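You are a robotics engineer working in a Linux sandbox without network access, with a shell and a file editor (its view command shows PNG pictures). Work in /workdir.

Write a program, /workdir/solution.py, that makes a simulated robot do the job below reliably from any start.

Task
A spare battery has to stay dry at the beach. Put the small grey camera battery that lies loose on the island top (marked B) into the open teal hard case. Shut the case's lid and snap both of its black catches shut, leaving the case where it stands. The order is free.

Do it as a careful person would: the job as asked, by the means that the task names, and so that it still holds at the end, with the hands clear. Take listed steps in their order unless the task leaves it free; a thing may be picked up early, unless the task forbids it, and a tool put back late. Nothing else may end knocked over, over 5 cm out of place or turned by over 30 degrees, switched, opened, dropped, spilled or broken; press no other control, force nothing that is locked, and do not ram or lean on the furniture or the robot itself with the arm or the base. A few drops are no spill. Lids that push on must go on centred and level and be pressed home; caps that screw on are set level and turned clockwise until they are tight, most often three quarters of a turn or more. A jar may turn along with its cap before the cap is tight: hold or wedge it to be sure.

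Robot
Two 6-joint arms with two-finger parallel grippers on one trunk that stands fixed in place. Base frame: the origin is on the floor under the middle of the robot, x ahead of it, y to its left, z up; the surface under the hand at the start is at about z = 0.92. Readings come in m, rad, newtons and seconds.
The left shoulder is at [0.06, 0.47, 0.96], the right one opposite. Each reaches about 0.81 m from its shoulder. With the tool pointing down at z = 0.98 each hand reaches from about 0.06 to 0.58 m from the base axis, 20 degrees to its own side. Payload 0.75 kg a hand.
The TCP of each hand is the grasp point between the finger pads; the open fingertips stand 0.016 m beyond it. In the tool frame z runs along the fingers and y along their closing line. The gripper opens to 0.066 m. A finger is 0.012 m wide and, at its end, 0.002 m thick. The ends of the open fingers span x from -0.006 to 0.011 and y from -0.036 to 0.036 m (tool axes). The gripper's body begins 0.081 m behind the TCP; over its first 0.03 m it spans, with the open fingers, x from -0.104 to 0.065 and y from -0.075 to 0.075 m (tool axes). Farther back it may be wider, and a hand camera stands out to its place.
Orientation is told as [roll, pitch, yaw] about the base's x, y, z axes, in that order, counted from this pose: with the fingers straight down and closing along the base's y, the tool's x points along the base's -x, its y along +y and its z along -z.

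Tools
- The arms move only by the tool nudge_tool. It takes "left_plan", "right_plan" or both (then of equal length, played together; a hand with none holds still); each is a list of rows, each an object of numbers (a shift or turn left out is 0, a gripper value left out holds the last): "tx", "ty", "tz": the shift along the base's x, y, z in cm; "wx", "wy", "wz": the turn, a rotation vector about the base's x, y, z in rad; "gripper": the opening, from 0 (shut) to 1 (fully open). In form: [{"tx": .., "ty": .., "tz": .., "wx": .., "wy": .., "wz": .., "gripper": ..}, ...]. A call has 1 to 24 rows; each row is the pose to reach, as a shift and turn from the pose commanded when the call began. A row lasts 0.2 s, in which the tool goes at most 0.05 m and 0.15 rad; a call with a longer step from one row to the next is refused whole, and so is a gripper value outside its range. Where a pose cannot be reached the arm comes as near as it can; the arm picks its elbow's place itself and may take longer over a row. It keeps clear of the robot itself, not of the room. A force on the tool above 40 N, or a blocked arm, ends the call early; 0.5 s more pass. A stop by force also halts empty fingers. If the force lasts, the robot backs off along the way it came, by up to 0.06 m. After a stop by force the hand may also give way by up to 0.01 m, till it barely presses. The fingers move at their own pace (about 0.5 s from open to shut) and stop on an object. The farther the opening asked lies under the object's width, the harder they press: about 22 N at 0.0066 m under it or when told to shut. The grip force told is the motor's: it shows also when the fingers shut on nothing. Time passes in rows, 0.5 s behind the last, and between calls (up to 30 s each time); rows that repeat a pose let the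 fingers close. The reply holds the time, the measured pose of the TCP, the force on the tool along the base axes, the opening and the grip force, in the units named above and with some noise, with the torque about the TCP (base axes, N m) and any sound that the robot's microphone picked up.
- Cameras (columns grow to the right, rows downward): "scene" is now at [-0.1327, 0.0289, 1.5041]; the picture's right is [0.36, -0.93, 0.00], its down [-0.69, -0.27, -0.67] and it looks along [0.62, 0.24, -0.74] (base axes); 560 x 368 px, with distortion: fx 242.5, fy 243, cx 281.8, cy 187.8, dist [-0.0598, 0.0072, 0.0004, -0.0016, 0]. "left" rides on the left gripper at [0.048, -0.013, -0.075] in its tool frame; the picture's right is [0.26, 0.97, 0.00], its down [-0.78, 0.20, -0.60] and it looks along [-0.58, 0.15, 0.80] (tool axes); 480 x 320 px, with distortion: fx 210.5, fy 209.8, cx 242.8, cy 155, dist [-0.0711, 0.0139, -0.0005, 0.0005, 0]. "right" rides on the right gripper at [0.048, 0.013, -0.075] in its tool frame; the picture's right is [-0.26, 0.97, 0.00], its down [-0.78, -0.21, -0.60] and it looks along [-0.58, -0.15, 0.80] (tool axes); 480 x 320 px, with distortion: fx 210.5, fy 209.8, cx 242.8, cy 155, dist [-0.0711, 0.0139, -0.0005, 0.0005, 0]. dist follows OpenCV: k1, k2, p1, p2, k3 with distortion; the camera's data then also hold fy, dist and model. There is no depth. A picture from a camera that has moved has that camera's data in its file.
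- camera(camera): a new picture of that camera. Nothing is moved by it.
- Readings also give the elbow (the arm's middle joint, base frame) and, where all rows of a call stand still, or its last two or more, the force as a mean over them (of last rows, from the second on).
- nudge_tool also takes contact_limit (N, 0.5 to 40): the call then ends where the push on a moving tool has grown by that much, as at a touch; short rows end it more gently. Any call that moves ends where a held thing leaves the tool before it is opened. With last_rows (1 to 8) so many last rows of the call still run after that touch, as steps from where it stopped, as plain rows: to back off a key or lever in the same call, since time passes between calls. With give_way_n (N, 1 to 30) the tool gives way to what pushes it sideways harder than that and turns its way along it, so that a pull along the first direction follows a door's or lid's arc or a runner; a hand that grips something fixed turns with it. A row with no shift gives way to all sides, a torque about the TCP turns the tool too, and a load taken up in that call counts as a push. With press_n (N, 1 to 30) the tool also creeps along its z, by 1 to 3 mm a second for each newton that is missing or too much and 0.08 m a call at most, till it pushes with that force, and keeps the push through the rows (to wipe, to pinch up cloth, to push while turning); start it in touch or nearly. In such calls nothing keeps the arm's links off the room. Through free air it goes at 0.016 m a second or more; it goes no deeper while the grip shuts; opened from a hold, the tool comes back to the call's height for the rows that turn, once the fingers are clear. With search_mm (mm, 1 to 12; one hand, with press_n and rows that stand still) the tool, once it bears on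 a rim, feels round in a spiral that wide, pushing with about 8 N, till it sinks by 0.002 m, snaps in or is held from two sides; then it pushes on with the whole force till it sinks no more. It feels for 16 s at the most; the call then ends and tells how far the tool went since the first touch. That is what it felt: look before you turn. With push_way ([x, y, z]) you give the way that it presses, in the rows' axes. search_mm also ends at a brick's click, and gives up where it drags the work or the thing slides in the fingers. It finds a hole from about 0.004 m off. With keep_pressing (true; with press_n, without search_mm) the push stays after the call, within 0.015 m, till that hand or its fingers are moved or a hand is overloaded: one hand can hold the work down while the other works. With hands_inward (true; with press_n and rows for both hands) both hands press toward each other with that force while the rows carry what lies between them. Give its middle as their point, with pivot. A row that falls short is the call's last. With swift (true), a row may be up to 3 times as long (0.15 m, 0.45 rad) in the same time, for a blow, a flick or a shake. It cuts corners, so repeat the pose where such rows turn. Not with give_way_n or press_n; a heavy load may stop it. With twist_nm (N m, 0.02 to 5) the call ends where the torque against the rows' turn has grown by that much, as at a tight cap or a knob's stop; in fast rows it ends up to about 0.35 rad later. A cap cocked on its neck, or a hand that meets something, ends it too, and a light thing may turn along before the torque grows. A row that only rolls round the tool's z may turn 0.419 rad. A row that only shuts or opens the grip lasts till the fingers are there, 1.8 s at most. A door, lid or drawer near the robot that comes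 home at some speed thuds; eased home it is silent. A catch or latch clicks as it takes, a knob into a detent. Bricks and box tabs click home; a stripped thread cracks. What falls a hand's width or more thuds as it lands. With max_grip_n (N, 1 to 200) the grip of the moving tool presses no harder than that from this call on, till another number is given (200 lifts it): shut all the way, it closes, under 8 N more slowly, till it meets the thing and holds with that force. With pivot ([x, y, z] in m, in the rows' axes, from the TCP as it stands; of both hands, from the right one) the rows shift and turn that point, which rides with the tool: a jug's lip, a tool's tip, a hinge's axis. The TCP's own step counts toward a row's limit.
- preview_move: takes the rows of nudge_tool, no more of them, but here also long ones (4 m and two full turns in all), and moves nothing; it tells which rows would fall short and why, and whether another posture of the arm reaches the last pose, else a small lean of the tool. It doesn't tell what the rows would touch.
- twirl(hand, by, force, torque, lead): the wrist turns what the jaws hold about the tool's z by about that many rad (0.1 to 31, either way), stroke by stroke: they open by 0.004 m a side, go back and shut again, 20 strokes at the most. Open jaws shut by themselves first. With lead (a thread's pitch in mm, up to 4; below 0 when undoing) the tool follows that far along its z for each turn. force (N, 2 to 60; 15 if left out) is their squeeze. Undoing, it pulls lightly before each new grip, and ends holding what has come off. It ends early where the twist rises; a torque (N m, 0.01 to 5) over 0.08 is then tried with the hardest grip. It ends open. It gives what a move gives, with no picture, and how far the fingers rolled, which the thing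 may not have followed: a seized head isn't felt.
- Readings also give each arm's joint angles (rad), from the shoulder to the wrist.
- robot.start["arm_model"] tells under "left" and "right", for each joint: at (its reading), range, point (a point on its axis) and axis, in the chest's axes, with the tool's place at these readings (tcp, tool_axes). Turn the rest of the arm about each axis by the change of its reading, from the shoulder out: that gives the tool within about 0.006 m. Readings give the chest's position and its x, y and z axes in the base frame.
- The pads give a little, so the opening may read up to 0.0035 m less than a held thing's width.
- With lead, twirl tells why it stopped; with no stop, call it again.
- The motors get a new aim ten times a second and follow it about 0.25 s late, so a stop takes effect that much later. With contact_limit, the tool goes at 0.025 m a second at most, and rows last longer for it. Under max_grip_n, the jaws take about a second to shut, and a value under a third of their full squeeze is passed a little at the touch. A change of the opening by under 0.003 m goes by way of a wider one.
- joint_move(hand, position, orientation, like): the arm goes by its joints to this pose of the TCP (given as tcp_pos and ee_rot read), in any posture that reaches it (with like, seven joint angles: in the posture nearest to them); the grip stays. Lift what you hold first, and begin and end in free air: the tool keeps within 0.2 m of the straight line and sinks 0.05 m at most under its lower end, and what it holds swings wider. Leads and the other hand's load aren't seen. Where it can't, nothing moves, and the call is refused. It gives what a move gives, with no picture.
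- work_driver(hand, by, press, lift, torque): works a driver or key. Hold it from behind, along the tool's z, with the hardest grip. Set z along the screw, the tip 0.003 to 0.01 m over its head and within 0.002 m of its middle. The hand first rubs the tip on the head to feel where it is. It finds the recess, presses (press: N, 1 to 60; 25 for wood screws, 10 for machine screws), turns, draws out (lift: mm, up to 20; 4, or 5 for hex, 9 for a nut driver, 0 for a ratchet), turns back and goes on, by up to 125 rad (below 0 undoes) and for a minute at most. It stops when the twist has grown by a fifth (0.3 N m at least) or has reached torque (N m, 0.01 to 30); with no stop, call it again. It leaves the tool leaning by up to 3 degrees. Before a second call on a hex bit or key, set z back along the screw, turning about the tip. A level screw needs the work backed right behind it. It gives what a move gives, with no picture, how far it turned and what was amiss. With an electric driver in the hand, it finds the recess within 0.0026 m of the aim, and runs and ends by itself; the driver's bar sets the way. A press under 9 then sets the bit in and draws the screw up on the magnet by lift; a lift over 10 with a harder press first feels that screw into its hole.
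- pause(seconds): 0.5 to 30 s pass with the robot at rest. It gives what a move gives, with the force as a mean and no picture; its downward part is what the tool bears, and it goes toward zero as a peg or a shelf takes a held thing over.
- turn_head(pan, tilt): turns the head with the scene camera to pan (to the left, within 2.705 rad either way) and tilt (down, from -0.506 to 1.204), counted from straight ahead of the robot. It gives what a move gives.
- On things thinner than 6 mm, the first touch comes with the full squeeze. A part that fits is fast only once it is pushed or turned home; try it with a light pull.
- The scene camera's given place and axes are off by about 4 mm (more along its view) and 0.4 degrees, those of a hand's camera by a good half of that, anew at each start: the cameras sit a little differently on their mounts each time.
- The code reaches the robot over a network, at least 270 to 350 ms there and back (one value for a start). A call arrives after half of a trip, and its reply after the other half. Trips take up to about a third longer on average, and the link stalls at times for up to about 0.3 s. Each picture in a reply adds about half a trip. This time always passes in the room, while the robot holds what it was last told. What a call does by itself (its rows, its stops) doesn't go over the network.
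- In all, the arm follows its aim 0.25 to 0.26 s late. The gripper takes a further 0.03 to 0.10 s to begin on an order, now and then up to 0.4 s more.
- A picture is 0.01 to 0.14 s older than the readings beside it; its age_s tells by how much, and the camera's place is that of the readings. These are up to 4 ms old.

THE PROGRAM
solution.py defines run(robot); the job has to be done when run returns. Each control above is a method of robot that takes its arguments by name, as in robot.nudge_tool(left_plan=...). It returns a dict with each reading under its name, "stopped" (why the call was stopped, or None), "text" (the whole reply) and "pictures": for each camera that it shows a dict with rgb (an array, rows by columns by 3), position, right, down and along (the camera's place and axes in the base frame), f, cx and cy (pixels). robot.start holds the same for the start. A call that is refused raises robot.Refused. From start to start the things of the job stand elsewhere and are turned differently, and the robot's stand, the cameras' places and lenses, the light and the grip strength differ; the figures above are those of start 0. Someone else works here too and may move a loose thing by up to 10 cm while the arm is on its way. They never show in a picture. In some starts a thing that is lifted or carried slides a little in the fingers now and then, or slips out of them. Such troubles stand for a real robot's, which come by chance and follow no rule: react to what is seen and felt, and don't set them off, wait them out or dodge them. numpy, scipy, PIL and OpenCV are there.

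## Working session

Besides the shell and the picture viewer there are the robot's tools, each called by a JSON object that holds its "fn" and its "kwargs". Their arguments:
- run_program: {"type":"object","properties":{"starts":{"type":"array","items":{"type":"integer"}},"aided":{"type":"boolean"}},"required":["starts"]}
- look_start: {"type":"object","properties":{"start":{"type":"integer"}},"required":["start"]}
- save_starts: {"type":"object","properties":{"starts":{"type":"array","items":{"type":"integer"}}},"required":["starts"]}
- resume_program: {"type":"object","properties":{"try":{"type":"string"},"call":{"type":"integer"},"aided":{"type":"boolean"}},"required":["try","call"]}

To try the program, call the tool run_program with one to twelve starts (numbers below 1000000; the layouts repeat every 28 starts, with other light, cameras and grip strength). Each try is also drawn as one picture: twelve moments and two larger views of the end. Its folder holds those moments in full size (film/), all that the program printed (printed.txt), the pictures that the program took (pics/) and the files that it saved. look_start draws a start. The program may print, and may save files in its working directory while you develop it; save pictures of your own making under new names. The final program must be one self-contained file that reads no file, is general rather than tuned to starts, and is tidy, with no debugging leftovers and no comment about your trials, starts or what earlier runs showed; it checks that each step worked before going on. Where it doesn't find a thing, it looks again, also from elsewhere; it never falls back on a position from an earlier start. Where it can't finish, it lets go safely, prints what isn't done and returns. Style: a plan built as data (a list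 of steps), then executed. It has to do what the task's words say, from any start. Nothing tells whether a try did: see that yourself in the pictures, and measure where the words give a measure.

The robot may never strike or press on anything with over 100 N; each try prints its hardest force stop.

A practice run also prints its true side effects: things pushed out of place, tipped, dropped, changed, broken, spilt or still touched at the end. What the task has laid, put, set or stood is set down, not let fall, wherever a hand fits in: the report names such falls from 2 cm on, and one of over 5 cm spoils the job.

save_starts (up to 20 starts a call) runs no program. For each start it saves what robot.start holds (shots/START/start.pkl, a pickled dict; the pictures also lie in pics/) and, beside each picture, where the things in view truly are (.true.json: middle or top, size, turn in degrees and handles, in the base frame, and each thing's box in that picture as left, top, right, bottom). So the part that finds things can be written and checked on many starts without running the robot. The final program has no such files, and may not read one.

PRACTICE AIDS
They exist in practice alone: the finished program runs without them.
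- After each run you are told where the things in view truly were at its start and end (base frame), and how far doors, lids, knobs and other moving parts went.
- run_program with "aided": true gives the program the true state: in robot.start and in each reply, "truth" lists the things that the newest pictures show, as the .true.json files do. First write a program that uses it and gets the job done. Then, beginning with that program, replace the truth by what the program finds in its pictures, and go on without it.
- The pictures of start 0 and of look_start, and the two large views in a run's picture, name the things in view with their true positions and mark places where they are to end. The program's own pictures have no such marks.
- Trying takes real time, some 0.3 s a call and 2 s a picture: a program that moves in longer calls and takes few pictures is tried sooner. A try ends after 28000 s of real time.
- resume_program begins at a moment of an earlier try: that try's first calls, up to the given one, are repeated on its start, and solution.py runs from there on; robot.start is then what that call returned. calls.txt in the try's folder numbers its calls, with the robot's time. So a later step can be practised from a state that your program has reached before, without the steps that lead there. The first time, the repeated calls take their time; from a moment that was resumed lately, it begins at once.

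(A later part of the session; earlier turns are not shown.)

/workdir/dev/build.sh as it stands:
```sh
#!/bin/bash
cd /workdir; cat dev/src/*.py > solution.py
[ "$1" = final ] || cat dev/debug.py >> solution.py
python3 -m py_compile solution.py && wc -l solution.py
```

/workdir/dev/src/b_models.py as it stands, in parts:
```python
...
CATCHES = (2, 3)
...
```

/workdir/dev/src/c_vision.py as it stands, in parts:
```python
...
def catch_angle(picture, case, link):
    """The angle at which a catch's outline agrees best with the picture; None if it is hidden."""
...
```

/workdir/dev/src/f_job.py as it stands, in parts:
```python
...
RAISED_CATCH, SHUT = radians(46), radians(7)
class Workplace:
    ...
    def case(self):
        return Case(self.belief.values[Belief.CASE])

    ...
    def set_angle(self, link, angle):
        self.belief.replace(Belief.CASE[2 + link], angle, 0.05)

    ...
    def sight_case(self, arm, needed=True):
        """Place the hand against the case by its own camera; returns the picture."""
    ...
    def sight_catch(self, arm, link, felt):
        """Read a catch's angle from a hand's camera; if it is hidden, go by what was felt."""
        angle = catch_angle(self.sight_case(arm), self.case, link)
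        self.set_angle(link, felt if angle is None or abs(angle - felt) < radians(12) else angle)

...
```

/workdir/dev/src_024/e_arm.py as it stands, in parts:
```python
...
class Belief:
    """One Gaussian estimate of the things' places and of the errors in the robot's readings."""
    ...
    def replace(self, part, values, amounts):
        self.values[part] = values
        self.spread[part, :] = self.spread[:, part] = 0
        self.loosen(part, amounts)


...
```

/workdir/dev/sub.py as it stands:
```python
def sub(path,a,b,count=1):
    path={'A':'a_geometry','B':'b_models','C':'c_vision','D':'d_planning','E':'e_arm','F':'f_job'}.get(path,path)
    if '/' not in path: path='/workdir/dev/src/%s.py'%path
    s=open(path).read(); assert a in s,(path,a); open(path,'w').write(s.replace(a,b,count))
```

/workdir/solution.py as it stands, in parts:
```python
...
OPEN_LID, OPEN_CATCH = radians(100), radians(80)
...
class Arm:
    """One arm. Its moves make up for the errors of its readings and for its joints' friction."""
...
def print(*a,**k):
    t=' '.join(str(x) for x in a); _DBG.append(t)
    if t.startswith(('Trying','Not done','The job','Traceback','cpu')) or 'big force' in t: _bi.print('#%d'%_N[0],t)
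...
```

```bash
cd /workdir; python3 - <<'EOF'
import sys; sys.path.insert(0,'/workdir/dev')
from sub import sub
sub('C','''    """The angle at which a catch's outline agrees best with the picture; None if it is hidden."""''','''    """The angle at which a catch's outline agrees best with the picture; None if it is unclear."""''')
sub('C','''    best = np.argmax([np.sum(agreement - 0.4) for agreement in agreements])
    return angles[best] if agreements[best].sum() >= 8 else None
''','''    best = np.argmax([np.sum(agreement - 0.4) for agreement in agreements])
    return angles[best] if agreements[best].sum() >= max(8, 0.4 * len(agreements[best])) else None
''')
sub('F','''RAISED_CATCH, SHUT = radians(46), radians(7)
''','''RAISED_CATCH, SHUT = radians(46), radians(7)
SURE = 2  # signs that a catch has taken: its click gives both, a look gives or takes away one
''')
sub('F','''        self.battery_stowed = False

''','''        self.battery_stowed = False
        self.signs = dict.fromkeys(CATCHES, 0)

''')
sub('F','''    def set_angle(self, link, angle):
        self.belief.replace(Belief.CASE[2 + link], angle, 0.05)
''','''    @property
    def loose_catches(self):
        return [link for link in CATCHES if self.signs[link] < SURE]
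''')
sub('F','''        """Read a catch's angle from a hand's camera; if it is hidden, go by what was felt."""
        angle = catch_angle(self.sight_case(arm), self.case, link)
        self.set_angle(link, felt if angle is None or abs(angle - felt) < radians(12) else angle)
''','''        """A catch's angle as a hand's camera shows it; the one felt holds unless that differs."""
        self.belief.replace(Belief.CASE[2 + link], felt, 0.05)
        seen = catch_angle(self.sight_case(arm), self.case, link)
        agrees = seen is None or abs(seen - felt) < radians(12)
        self.belief.replace(Belief.CASE[2 + link], felt if agrees else seen, 0.05)
        return seen
''')
EOF
grep -n "set_angle" dev/src/*.py; sed -n '/^def raise_catch/,/^def hands_are_clear/p' dev/src/f_job.py
```

```text
def raise_catch(place):
    paths = {link: best_of(catch_lift(arm, place.case, link, opening)
                           for arm in place.arms for opening in (0.045, FULL_OPENING))
             for link in CATCHES if place.case.angle(link) > RAISED_CATCH}
    link = min(paths, key=lambda link: paths[link].cost)
    arm = close_in(place, paths[link])
    far, _, under, _, risen = place.case.pose @ paths[link].poses
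    arm.glide(under)
    arm.glide(risen, step=0.012)
    arm.glide(far, step=0.08)
    place.sight_catch(arm, link, felt=radians(22))


def snap_catch(place):
    link = min((link for link in CATCHES if place.case.angle(link) > SHUT), key=place.case.angle)
    path = best_of(catch_pinch(arm, place.case, link) for arm in place.arms)
    arm, (far, near, standing) = close_in(place, path), path.poses
    case = place.case.pose
    arm.glide(case @ shift(z=0.004) @ standing)
    for width in PINCH_WIDTHS:
        pressing = case @ shift(z=-0.008) @ pinching(standing, width)
        arm.follow([arm.posture(pressing)], 0.005, width, touching=True)
        if (clicked := arm.clicked) or arm.squeeze > 12:
            break
    wider = min(arm.width + 0.012, FULL_OPENING)
    arm.follow([arm.posture(case @ pinching(near, wider))], 0.008, wider, touching=True)
    arm.follow([arm.posture(case @ far)], opening=FULL_OPENING)
    place.belief.loosen(Belief.CASE[:3], [0.005, 0.005, 0.03])
    place.sight_catch(arm, link, felt=0.0 if clicked else OPEN_CATCH)


def catches_within(angle, count):
    return lambda place: sum(place.case.angle(link) <= angle for link in CATCHES) >= count


def hands_are_clear(place):
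```

```bash
cd /workdir; python3 - <<'EOF'
import sys; sys.path.insert(0,'/workdir/dev')
from sub import sub
sub('F','''        self.belief.replace(Belief.CASE[2 + link], felt, 0.05)
        seen =''','''        seen =''')
sub('F','''    link = min((link for link in CATCHES if place.case.angle(link) > SHUT), key=place.case.angle)
''','''    link = min(place.loose_catches, key=place.case.angle)
''')
sub('F','''        if (clicked := arm.clicked) or arm.squeeze > 12:
            break
''','''        if arm.clicked:
            place.signs[link] = SURE
        if arm.clicked or arm.squeeze > 12:
            break
''')
sub('F','''    place.sight_catch(arm, link, felt=0.0 if clicked else OPEN_CATCH)


def catches_within(angle, count):
    return lambda place: sum(place.case.angle(link) <= angle for link in CATCHES) >= count
''','''    seen = place.sight_catch(arm, link, felt=0.0 if place.signs[link] else OPEN_CATCH)
    if seen is not None:
        place.signs[link] = max(place.signs[link] + (1 if seen < SHUT else -1), 0)


def catches_raised(count):
    return lambda place: sum(place.case.angle(link) <= RAISED_CATCH for link in CATCHES) >= count


def catches_shut(count):
    return lambda place: len(CATCHES) - len(place.loose_catches) >= count
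''')
sub('F','catches_within(RAISED_CATCH, ','catches_raised(',2)
sub('F','catches_within(SHUT, ','catches_shut(',2)
EOF
diff dev/src_024/f_job.py dev/src/f_job.py | grep -c '^[<>]'; sed -n '/^def run/,$p' dev/src/f_job.py; awk 'length>100' dev/src/*.py
dev/build.sh; cat >> solution.py <<'EOF'

# faults: the first lift is misread as shut, the second pinch's click is not heard
_ca=catch_angle; _C=[0]; _K=[0]
def catch_angle(p,c,l):
    _C[0]+=1; r=_ca(p,c,l)
    if _C[0]==1: print('MISREAD 0'); return 0.0
    return r
_rd=Arm.read
def _deaf(s,reply):
    _rd(s,reply)
    if s.clicked:
        _K[0]+=1
        if _K[0]==2: print('DEAF'); s.clicked=False
Arm.read=_deaf
EOF
```

```text
93
def run(robot):
    plan = [
        Step("find the case", get_ready, lambda place: place.case_found, 2),
        Step("put the battery into the case", move_battery, lambda place: place.battery_stowed, 10),
        Step("shut the lid", shut_lid, lambda place: place.case.angle(LID) < SHUT),
        Step("raise one catch", raise_catch, catches_raised(1)),
        Step("snap one catch shut", snap_catch, catches_shut(1)),
        Step("raise the other catch", raise_catch, catches_raised(2)),
        Step("snap the other catch shut", snap_catch, catches_shut(2)),
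        Step("take the hands away", Workplace.park, hands_are_clear)]
    place = Workplace(robot)
    while (left := [step for step in plan if not step.is_done(place)]) and left[0].tries:
        step = left[0]
        step.tries -= 1
        if not attempt(place, step.what, step.do):
            any(attempt(place, "draw back", recover) for _ in range(3))
    if left:
        attempt(place, "take the hands away", Workplace.park)
    print("Not done: " + "; ".join(step.what for step in left) if left else "The job is done.")
1615 solution.py
```

{"fn": "run_program", "kwargs": {"starts": [11216], "aided": true}}

```text
start 11216: the program ran to its end; ended at 302 s after 169 calls; force stops 0; side effects: none; picture: runs/034_start11216/film.png
truly, at the start (base frame, m): camera battery middle [0.504, -0.106, 0.929], turned 108.0 degrees; hard case middle [0.511, 0.274, 0.945], turned -33.0 degrees; hard case lid middle [0.562, 0.352, 1.037], turned to 100.4 degrees (shut 0.0, open 120.0); left case catch middle [0.417, 0.23, 0.948], turned to 80.0 degrees (shut 0.0, open 80.0); right case catch middle [0.509, 0.17, 0.948], turned to 80.0 degrees (shut 0.0, open 80.0)
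truly, at the end (base frame, m): hard case middle [0.518, 0.272, 0.945], turned -32.0 degrees; hard case lid middle [0.52, 0.275, 0.977], turned to -0.0 degrees (shut 0.0, open 120.0); left case catch middle [0.434, 0.242, 0.969], turned to 0.0 degrees (shut 0.0, open 80.0); right case catch middle [0.527, 0.183, 0.969], turned to 0.0 degrees (shut 0.0, open 80.0)
truly, parts that move: hard case lid turns from 0 (shut) to 120 (open) degrees: 100.4 at the start, -0 to 100.5 on the way, -0 at the end; left case catch turns from 0 (shut) to 80 (open) degrees: 80 at the start, 0 to 80 on the way, 0 at the end; right case catch turns from 0 (shut) to 80 (open) degrees: 80 at the start, 0 to 80 on the way, 0 at the end; tripod leg turns from -60 (shut) to 60 (open) degrees: 0 at the start, 0 to 0 on the way, 0 at the end; tripod leg turns from -60 (shut) to 60 (open) degrees: -0 at the start, -0 to -0 on the way, -0 at the end; tripod leg turns from -60 (shut) to 60 (open) degrees: -0 at the start, -0 to -0 on the way, -0 at the end; tripod leg turns from -60 (shut) to 60 (open) degrees: -0 at the start, -0 to -0 on the way, -0 at the end; tripod leg turns from -60 (shut) to 60 (open) degrees: -0 at the start, -0 to -0 on the way, -0 at the end
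#169 The job is done.
#169 cpu 23
```

```bash
cd /workdir && dev/build.sh final && grep -nE '_DBG|BIAS|truth' solution.py; awk 'length>100' solution.py | wc -l; wc -l solution.py; python3 -m pyflakes solution.py 2>/dev/null; ls dev | head -80
```

```text
1529 solution.py
0
1529 solution.py
D22.pkl
bc1.py
bc1_sum.py
bc2.py
bc2_sum.py
bc3.py
bc4.py
bc5.py
bc6.py
bc7.py
bc8.py
bench_case.py
build.sh
ck.py
ck2.py
ck3.py
collect.py
data
debug.py
e1.py
e2.py
e3.py
e4.py
e5.py
e6.py
f16.py
f5.py
f5b.py
f60.py
faults.py
final_018.py
final_020.py
final_023.py
final_024.py
final_025.py
final_028.py
fingercal.py
fit0.py
good_015.py
grid.py
intray.py
layouts.py
lib0.py
m.png
mg.py
mkcollect.py
mkfault.py
mont.py
moves.py
replay.py
rt.py
rt2.py
rt3.py
rt4.py
rt5.py
rt6.py
sched.py
sheet0.png
sheet1.png
sheet2.png
showlog.py
src
src_024
sub.py
tab.py
tp.py
tv.py
x22.pkl
```

```bash
cd /workdir && sed -n 1,420p solution.py
```

```text
"""Put the spare camera battery into the hard case, shut the lid and snap both catches.

The case and the battery are found by fitting models of them to the pictures. Each move is
chosen from many hand poses by reach and clearance, aimed with the hand's own camera, and
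checked afterwards. Poses are 4 x 4 matrices in the base frame; units are m, rad and N.
"""
from contextlib import suppress
from copy import deepcopy
from dataclasses import dataclass
from functools import cache, partial
from itertools import product
from math import pi, radians

import cv2
import numpy as np
from scipy import ndimage
from scipy.optimize import minimize
from scipy.spatial import ConvexHull
from scipy.spatial.transform import Rotation

X, Y, Z = 0, 1, 2
TABLE = 0.92


class Setback(Exception):
    """A step did not go as planned; the message says how."""


# ---------------------------------------------------------------------------- geometry

def shift(x=0.0, y=0.0, z=0.0):
    """Pose of a plain shift; arrays give a stack of poses."""
    offset = np.stack(np.broadcast_arrays(x, y, z), axis=-1)
    pose = np.tile(np.eye(4), offset.shape[:-1] + (1, 1))
    pose[..., :3, 3] = offset
    return pose


def spin(axis, angle):
    """Pose of a turn about one axis; an array gives a stack of poses."""
    pose = np.tile(np.eye(4), np.shape(angle) + (1, 1))
    i, j = (axis + 1) % 3, (axis + 2) % 3
    pose[..., i, i] = pose[..., j, j] = np.cos(angle)
    pose[..., j, i] = np.sin(angle)
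    pose[..., i, j] = -np.sin(angle)
    return pose


def pose_of(rotation, position):
    pose = np.eye(4)
    pose[:3, :3], pose[:3, 3] = rotation, position
    return pose


def apply(pose, points):
    """Points (n, 3) carried by a pose or by each of a stack of poses."""
    return np.asarray(points) @ np.swapaxes(pose[..., :3, :3], -1, -2) + pose[..., None, :3, 3]


def difference(start, end):
    """Shift and rotation vector from one pose to another, along the base's axes."""
    turn = Rotation.from_matrix(end[..., :3, :3] @ np.swapaxes(start[..., :3, :3], -1, -2))
    return end[..., :3, 3] - start[..., :3, 3], turn.as_rotvec()


def apart(start, end):
    return np.linalg.norm(end[:3, 3] - start[:3, 3])


def unit(vectors):
    return vectors / (np.linalg.norm(vectors, axis=-1, keepdims=True) + 1e-12)


def grid(*values):
    """Every combination of the given values, as one array for each argument."""
    return np.array(list(product(*values)), dtype=float).T


def degrees_from(first, last, step):
    return np.radians(np.arange(first, last + 1e-6, step))


inverse = np.linalg.inv
FINGERS_DOWN = spin(Y, pi)


def leaning(heading, lean, roll=0.0):
    """Tool axes with the fingers leaning toward a heading, then rolled about themselves."""
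    return spin(Z, heading) @ spin(Y, -lean) @ FINGERS_DOWN @ spin(Z, roll)


def ring(x0, x1, y0, y1, z, radius=0.0, inset=0.0):
    """Corners of a level rectangle, rounded if a radius is given."""
    middles = [(x1 - radius, y1 - radius), (x0 + radius, y1 - radius),
               (x0 + radius, y0 + radius), (x1 - radius, y0 + radius)]
    arc = np.linspace(0, pi / 2, 4 if radius else 1)
    return np.array([(x + (radius - inset) * np.cos(a), y + (radius - inset) * np.sin(a), z)
                     for k, (x, y) in enumerate(middles) for a in arc + k * pi / 2])


def block(x0, x1, y0, y1, z0, z1):
    return [ring(x0, x1, y0, y1, z0), ring(x0, x1, y0, y1, z1)]


def edge_dots(rings, spacing):
    """Dots along the edges of a solid made of stacked rings, and the edges' directions."""
    edges = [pair for r in rings for pair in zip(r, np.roll(r, -1, axis=0))]
    edges += [pair for low, high in zip(rings, rings[1:]) for pair in zip(low, high)]
    dots, ways = [], []
    for a, b in edges:
        count = max(1, round(np.linalg.norm(b - a) / spacing))
        dots += [a + (b - a) * (k + 0.5) / count for k in range(count)]
        ways += [unit(b - a)] * count
    return np.array(dots), np.array(ways)


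def skin(rings, spacing):
    """Corners and edge dots of a solid: the points that stand for it in clearance checks."""
    return np.vstack(rings + [edge_dots(rings, spacing)[0]])


class Piece:
    """A convex solid of one colour that rides on one link of a thing."""

    def __init__(self, link, colour, rings):
        self.link, self.colour, self.corners = link, colour, np.vstack(rings)
        self.faces = np.unique(ConvexHull(self.corners).equations.round(7), axis=0)
        self.dots, self.ways = edge_dots(rings, 0.003)

    def first_hit(self, origin, rays):
        """How far each ray goes until it enters the piece; infinite where it misses."""
        slope = rays @ self.faces[:, :3].T + 1e-12
        reach = -(self.faces[:, :3] @ origin + self.faces[:, 3]) / slope
        enter = np.where(slope < 0, reach, 0.0).max(axis=1)
        leave = np.where(slope > 0, reach, np.inf).min(axis=1)
        return np.where(enter < leave, enter, np.inf)


def box_distance(points, pose, bounds):
    """Distance from points to a box (x0, x1, y0, y1, z0, z1) at a pose; below 0 inside."""
    local = (points - pose[:3, 3]) @ pose[:3, :3]
    beyond = np.maximum(np.array(bounds[::2]) - local, local - np.array(bounds[1::2]))
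    return np.linalg.norm(np.maximum(beyond, 0), axis=-1) + np.minimum(beyond.max(axis=-1), 0)


# ---------------------------------------------------------------------------- the things
# The case's own frame stands on the table under the tray's middle, with x toward the catches.

NOTHING, TEAL, BLACK = 0, 1, 2
TRAY, LID = 0, 1
CATCHES = (2, 3)
CATCH_Y = {2: -0.055, 3: 0.055}
HINGE = shift(-0.068, 0, 0.05)
CATCH_PIVOT = shift(0.0705, 0, 0.028)
LID_LENGTH, LID_THICKNESS, LID_TOP = 0.132, 0.015, 0.065
TRAY_FLOOR = 0.004
CATCH_LENGTH, CATCH_BACK = 0.046, 0.007
OPEN_LID, OPEN_CATCH = radians(100), radians(80)
LID_FALLS = radians(70)  # above this angle, the hinge holds the lid where it is put

CASE_PIECES = [
    Piece(TRAY, TEAL, [ring(-0.0646, 0.0646, -0.0996, 0.0996, z, 0.012, inset)
                       for z, inset in ((0, 0.003), (0.003, 0), (0.049, 0))]),
    Piece(LID, TEAL, [ring(0.003, LID_LENGTH, -0.0996, 0.0996, z, 0.005, inset)
                      for z, inset in ((0.002, 0), (0.012, 0), (0.0142, 0.002))]),
    Piece(LID, BLACK, block(0.0084, 0.1255, -0.094, 0.094, 0.0014, 0.004)),
    Piece(LID, TEAL, block(0.13, 0.147, -0.018, 0.018, 0.005, 0.010))]
for _link, _y in CATCH_Y.items():
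    CASE_PIECES += [
        Piece(LID, TEAL, block(0.13, 0.139, _y - 0.013, _y + 0.013, 0.001, 0.007)),
        Piece(TRAY, TEAL, block(0.06, 0.075, _y - 0.020, _y - 0.015, 0.022, 0.034)),
        Piece(TRAY, TEAL, block(0.06, 0.075, _y + 0.015, _y + 0.020, 0.022, 0.034)),
        Piece(_link, BLACK, block(0.003, 0.0065, -0.014, 0.014, -0.003, 0.0335)),
        Piece(_link, BLACK, block(-0.0045, 0.0065, -0.014, 0.014, 0.0302, 0.0335)),
        Piece(_link, BLACK, block(0.0035, 0.0065, -0.010, 0.010, 0.0335, CATCH_LENGTH))]

CASE_BOXES = {
    TRAY: [(-0.067, -0.060, -0.1, 0.1, 0, 0.05), (0.060, 0.065, -0.1, 0.1, 0, 0.05),
           (-0.065, 0.065, -0.1, -0.095, 0, 0.05), (-0.065, 0.065, 0.095, 0.1, 0, 0.05)],
    LID: [(0, LID_LENGTH, -0.1, 0.1, 0, LID_THICKNESS), (0.13, 0.139, -0.068, 0.068, 0, 0.007),
          (0.13, 0.147, -0.018, 0.018, 0.005, 0.010)],
    **{link: [(-0.004, CATCH_BACK, -0.014, 0.014, -0.003, CATCH_LENGTH)] for link in CATCHES}}

TABLE_BOX = (shift(z=TABLE), (-2, 2, -2, 2, -1, 0))
ROOM_FOR_CASE = (shift(z=TABLE), (0.22, 1, -0.6, 0.6, 0, 0.2))  # kept clear until it is found
BATTERY_SIZE = np.array([0.052, 0.036, 0.018])
BATTERY_POINTS = skin(block(*np.outer(BATTERY_SIZE, [-0.5, 0.5]).ravel()), 0.018)
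LABEL = shift(z=BATTERY_SIZE[Z] / 2)
# The ways the battery can rest on the table: flat, on a long edge, or on an end.
STANCES = [shift(z=BATTERY_SIZE[up] / 2) @ spin(axis, angle) for up, axis, angle in (
    (Z, Z, 0), (Y, X, pi / 2), (Y, X, -pi / 2), (X, Y, pi / 2), (X, Y, -pi / 2))]


def standing_at(values):
    """Pose on the table with this x, y and heading."""
    return shift(*values[:2], TABLE) @ spin(Z, values[2])


@dataclass
class Case:
    """Where the case stands (x, y, heading) and the angles of its lid and two catches."""
    values: np.ndarray

    @property
    def pose(self):
        return standing_at(self.values)

    def angle(self, link):
        return self.values[2 + link]

    def with_angle(self, link, angle):
        values = self.values.copy()
        values[2 + link] = angle
        return Case(values)

    def links(self):
        tray = self.pose
        return [tray, tray @ HINGE @ spin(Y, -self.angle(LID))] + [
            tray @ shift(y=CATCH_Y[link]) @ CATCH_PIVOT @ spin(Y, self.angle(link))
            for link in CATCHES]

    def boxes(self, without=()):
        return [(pose, bounds) for link, pose in enumerate(self.links())
                if link not in without for bounds in CASE_BOXES[link]]


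# ---------------------------------------------------------------------------- the robot's body

UPPER_ARM, FOREARM, WRIST_TO_TCP, ELBOW_BEND = 0.3059, 0.3, 0.1997, 0.196
JOINT_LOW = np.array([-2.0, -1.7, 0.47, -2.95, 0.15, -2.95])
JOINT_HIGH = np.array([2.0, 1.15, 2.9, 2.95, 2.15, 2.95])
FULL_OPENING = 0.066
TIP = np.array([0.0037, 0.0, 0.0157])


def tool_pose(shoulder, joints):
    """The tool's pose at these joint angles (waist to wrist roll, counted as on the right arm)."""
    waist, upper, elbow, twist, wrist, roll = np.moveaxis(joints, -1, 0)
    return (shift(*shoulder) @ spin(Z, waist) @ spin(Y, upper + ELBOW_BEND) @ shift(z=UPPER_ARM)
            @ spin(Y, elbow - ELBOW_BEND) @ shift(z=FOREARM) @ spin(Z, twist) @ spin(Y, wrist)
            @ spin(Z, roll) @ shift(z=WRIST_TO_TCP))


def joint_angles(shoulder, pose):
    """The elbow-up joint angles for a tool pose; out of reach, those of the stretched arm."""
    to_wrist = pose[..., :3, 3] - WRIST_TO_TCP * pose[..., :3, 2] - shoulder
    x, y, z = np.moveaxis(to_wrist, -1, 0)
    cosine = (x * x + y * y + z * z - UPPER_ARM ** 2 - FOREARM ** 2) / (2 * UPPER_ARM * FOREARM)
    bend, waist = np.arccos(np.clip(cosine, -1, 1)), np.arctan2(y, x)
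    upper = np.arctan2(np.hypot(x, y), z) - np.arctan2(FOREARM * np.sin(bend),
                                                       UPPER_ARM + FOREARM * np.cos(bend))
    rest = spin(Y, -upper - bend) @ spin(Z, -waist) @ pose
    return np.stack([waist, upper - ELBOW_BEND, bend + ELBOW_BEND,
                     np.arctan2(rest[..., 1, 2], rest[..., 0, 2]),
                     np.arccos(np.clip(rest[..., 2, 2], -1, 1)),
                     np.arctan2(rest[..., 2, 1], -rest[..., 2, 0])], axis=-1)


def arm_balls(shoulder, joints):
    """Middles of the balls, ARM_RADIUS wide, that stand for the upper arm and the forearm."""
    waist, upper, elbow = np.moveaxis(joints, -1, 0)[:3]
    root = shift(*shoulder) @ spin(Z, waist) @ spin(Y, upper + ELBOW_BEND)
    bent = root @ shift(z=UPPER_ARM) @ spin(Y, elbow - ELBOW_BEND)
    return np.concatenate([apply(root, np.outer([0.2, 0.25], [0, 0, 1])),
                           apply(bent, np.outer(np.linspace(0, FOREARM, 11), [0, 0, 1]))], axis=-2)


ARM_RADIUS = 0.035


def finger_rings(opening, side):
    """Cross sections of one finger in the tool frame, from its tip to its root."""
    sections = ((0.0157, -0.0013, 0.0088, 0, 0.0015), (-0.06, -0.0245, 0.026, 0.005, 0.032),
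                (-0.081, -0.022, 0.022, 0.003, 0.03))
    return [ring(x0, x1, side * (opening / 2 + y0), side * (opening / 2 + y1), z)
            for z, x0, x1, y0, y1 in sections]


def finger_points(opening):
    return np.vstack([skin(finger_rings(opening, side), 0.012) for side in (1, -1)])


def palm_points(camera):
    """Rail, motor, wrist link, the mount on the tool's -x side, and the hand camera."""
    blocks = (block(-0.023, 0.023, -0.075, 0.075, -0.111, -0.081),
              block(-0.04, 0.022, -0.035, 0.035, -0.2, -0.111),
              [ring(-0.112, -0.06, -0.025, 0.025, -0.104), ring(-0.1, -0.04, -0.025, 0.025, -0.15)])
    housing = apply(camera, skin(block(-0.011, 0.011, -0.011, 0.011, -0.022, 0), 0.02))
    return np.vstack([skin(rings, 0.025) for rings in blocks] + [housing])


# ---------------------------------------------------------------------------- pictures

class Picture:
    """A camera's picture, freed of distortion, with the pose that the camera was said to have."""

    def __init__(self, data):
        height, width = data["rgb"].shape[:2]
        lens = np.array([[data["f"], 0, data["cx"]], [0, data.get("fy", data["f"]), data["cy"]],
                         [0, 0, 1]])
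        self.f, self.middle = 0.96 * data["f"], np.array([data["cx"], data["cy"]])
        pinhole = np.array([[self.f, 0, data["cx"]], [0, self.f, data["cy"]], [0, 0, 1]])
        maps = cv2.initUndistortRectifyMap(lens, np.array(data.get("dist", np.zeros(5)), float),
                                           None, pinhole, (width, height), cv2.CV_32FC1)
        self.rgb = cv2.remap(np.ascontiguousarray(data["rgb"]), *maps, cv2.INTER_CUBIC,
                             borderMode=cv2.BORDER_REPLICATE).astype(np.float32)
        self.clear = ((maps[0] > 1) & (maps[0] < width - 2)
                      & (maps[1] > 1) & (maps[1] < height - 2))
        axes = np.array([data["right"], data["down"], data["along"]]).T
        self.pose = pose_of(Rotation.from_matrix(axes).as_matrix(), data["position"])

        red, green, blue = np.moveaxis(self.rgb, -1, 0)
        self.grey = (red + green + blue) / 3
        total = 3 * self.grey + 30
        self.cyan = np.minimum(green, blue) - red
        self.cool = (blue - red) / total
        self.blue = np.minimum(blue - green, blue - red) / total
        self.teal = (self.cyan / total > 0.03) & (self.blue < 0.04 + 0.3 * self.cyan / total)

    def project(self, points, pose=None):
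        """Pixels of points, as seen from the camera's pose or from the given ones."""
        local = apply(inverse(self.pose if pose is None else pose), points)
        return self.middle + self.f * local[..., :2] / np.maximum(local[..., 2:], 1e-3)

    def rays(self, pixels):
        local = np.c_[(np.atleast_2d(pixels) - self.middle) / self.f, np.ones(np.size(pixels) // 2)]
        return local @ self.pose[:3, :3].T

    def on_level(self, pixels, height):
        """Where the rays through pixels meet a level plane."""
        rays = self.rays(pixels)
        reach = (height - self.pose[2, 3]) / np.minimum(rays[:, 2:], -1e-3)
        return self.pose[:3, 3] + reach * rays

    def shape_of(self, points):
        """Mask of the convex solid with these corners."""
        mask = np.zeros(self.grey.shape, np.uint8)
        corners = np.clip(self.project(points), -4000, 4000)
        cv2.fillConvexPoly(mask, cv2.convexHull(np.round(corners * 8).astype(np.int32)), 1, shift=3)
        return mask > 0

    def hide(self, points, pixels=3):
        """Leave out what lies behind the convex solid with these corners."""
        self.clear &= ~ndimage.binary_dilation(self.shape_of(points), iterations=pixels)

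    def shows(self, pixels):
        return sample(self.clear.astype(np.float32), pixels, "constant") > 0.99


def sample(image, pixels, mode="nearest"):
    return ndimage.map_coordinates(image, [pixels[..., 1], pixels[..., 0]], order=1, mode=mode)


def find_edges(image, pixels, normals, reach):
    """The steepest fall of the image along each normal: its offset in pixels, and its size."""
    steps = np.arange(-reach - 1, reach + 1.01, 0.5)
    profile = sample(image, pixels[:, None] + steps[:, None] * normals[:, None])
    fall = profile[:, :-4] - profile[:, 4:]
    peak = (fall * (1 - 0.4 * np.abs(steps[2:-2]) / reach)).argmax(axis=1)
    inner = np.clip(peak, 1, fall.shape[1] - 2)
    before, top, after = (fall[np.arange(len(fall)), inner + k] for k in (-1, 0, 1))
    fine = np.clip(0.25 * (before - after) / np.minimum(before - 2 * top + after, -1e-6), -.5, .5)
    return steps[inner + 2] + fine, np.where(peak == inner, top, 0.0)


def solve(misfit, values, prior, spread, noise):
    """Values that make the misfits small without straying from a prior, and their covariance."""
    errors, change, weight_of_prior = misfit(values), np.zeros(len(values)), inverse(spread)
    slopes = np.stack([(misfit(values + step) - errors) / 1e-5
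                       for step in 1e-5 * np.eye(len(values))], axis=1)
    for _ in range(8):
        weights = min(1.0, 40 / len(errors)) / (noise ** 2 + (errors + slopes @ change) ** 2)
        covariance = inverse(weight_of_prior + slopes.T @ (weights[:, None] * slopes))
        change = -covariance @ (slopes.T @ (weights * errors) + weight_of_prior @ (values - prior))
    return values + change, covariance


def moved(values):
    """Pose of a small shift (first three values) and turn (last three)."""
    return pose_of(Rotation.from_rotvec(values[3:]).as_matrix(), values[:3])


def camera_on_hand(pictures, nominal):
    """Where a hand camera really sits, from the edges of the open fingers in its pictures."""
    along = np.linspace(0.1, 0.9, 12)[:, None]
    dots, ways, inward = [], [], []
    for side in (1, -1):
        chain = np.array([(-0.0153, 0.0033, -0.03), (-0.0013, 0, 0.0157), (0.0088, 0, 0.0157),
                          (0.0088, 0.001, 0.0157), (0.0185, 0.0192, -0.03)])
        chain = (chain + [0, FULL_OPENING / 2, 0]) * [1, side, 1]
        for a, b in zip(chain[[0, 1, 3]], chain[[1, 2, 4]]):
            dots.append(a + along * (b - a))
            ways.append(np.tile(unit(b - a), (len(along), 1)))
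            inward.append(np.tile(chain.mean(axis=0), (len(along), 1)))
    dots, ways, inward = np.vstack(dots), np.vstack(ways), np.vstack(inward)
    lens, dark = pictures[0], -np.mean([np.log(p.grey + 10) for p in pictures], axis=0)
    values, spread = np.zeros(6), np.diag(np.r_[0.002, 0.002, 0.003, 0.002, 0.002, 0.003] ** 2)
    for reach in (16, 10, 6, 4, 3, 2):
        camera = nominal @ moved(values)
        pixels = lens.project(dots, camera)
        normals = unit(lens.project(dots + 1e-4 * ways, camera) - pixels)[:, ::-1] * [1, -1]
        normals *= np.sign(np.sum(normals * (pixels - lens.project(inward, camera)), 1))[:, None]
        offset, fall = find_edges(dark, pixels, normals, reach)
        seen, found = fall > 0.1, pixels + offset[:, None] * normals
        if seen.mean() < 0.5:
            return nominal
        values, _ = solve(lambda v: np.sum((lens.project(dots, nominal @ moved(v)) - found)
                                           * normals, axis=1)[seen],
                          values, np.zeros(6), spread, reach / 6)
    return nominal @ moved(values)


# ---------------------------------------------------------------------------- seeing the case

DOT_LINK = np.concatenate([[piece.link] * len(piece.dots) for piece in CASE_PIECES])
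DOTS = np.vstack([piece.dots for piece in CASE_PIECES])
DOT_WAYS = np.vstack([piece.ways for piece in CASE_PIECES])


def case_dots(case, which, nudge=0.0):
```

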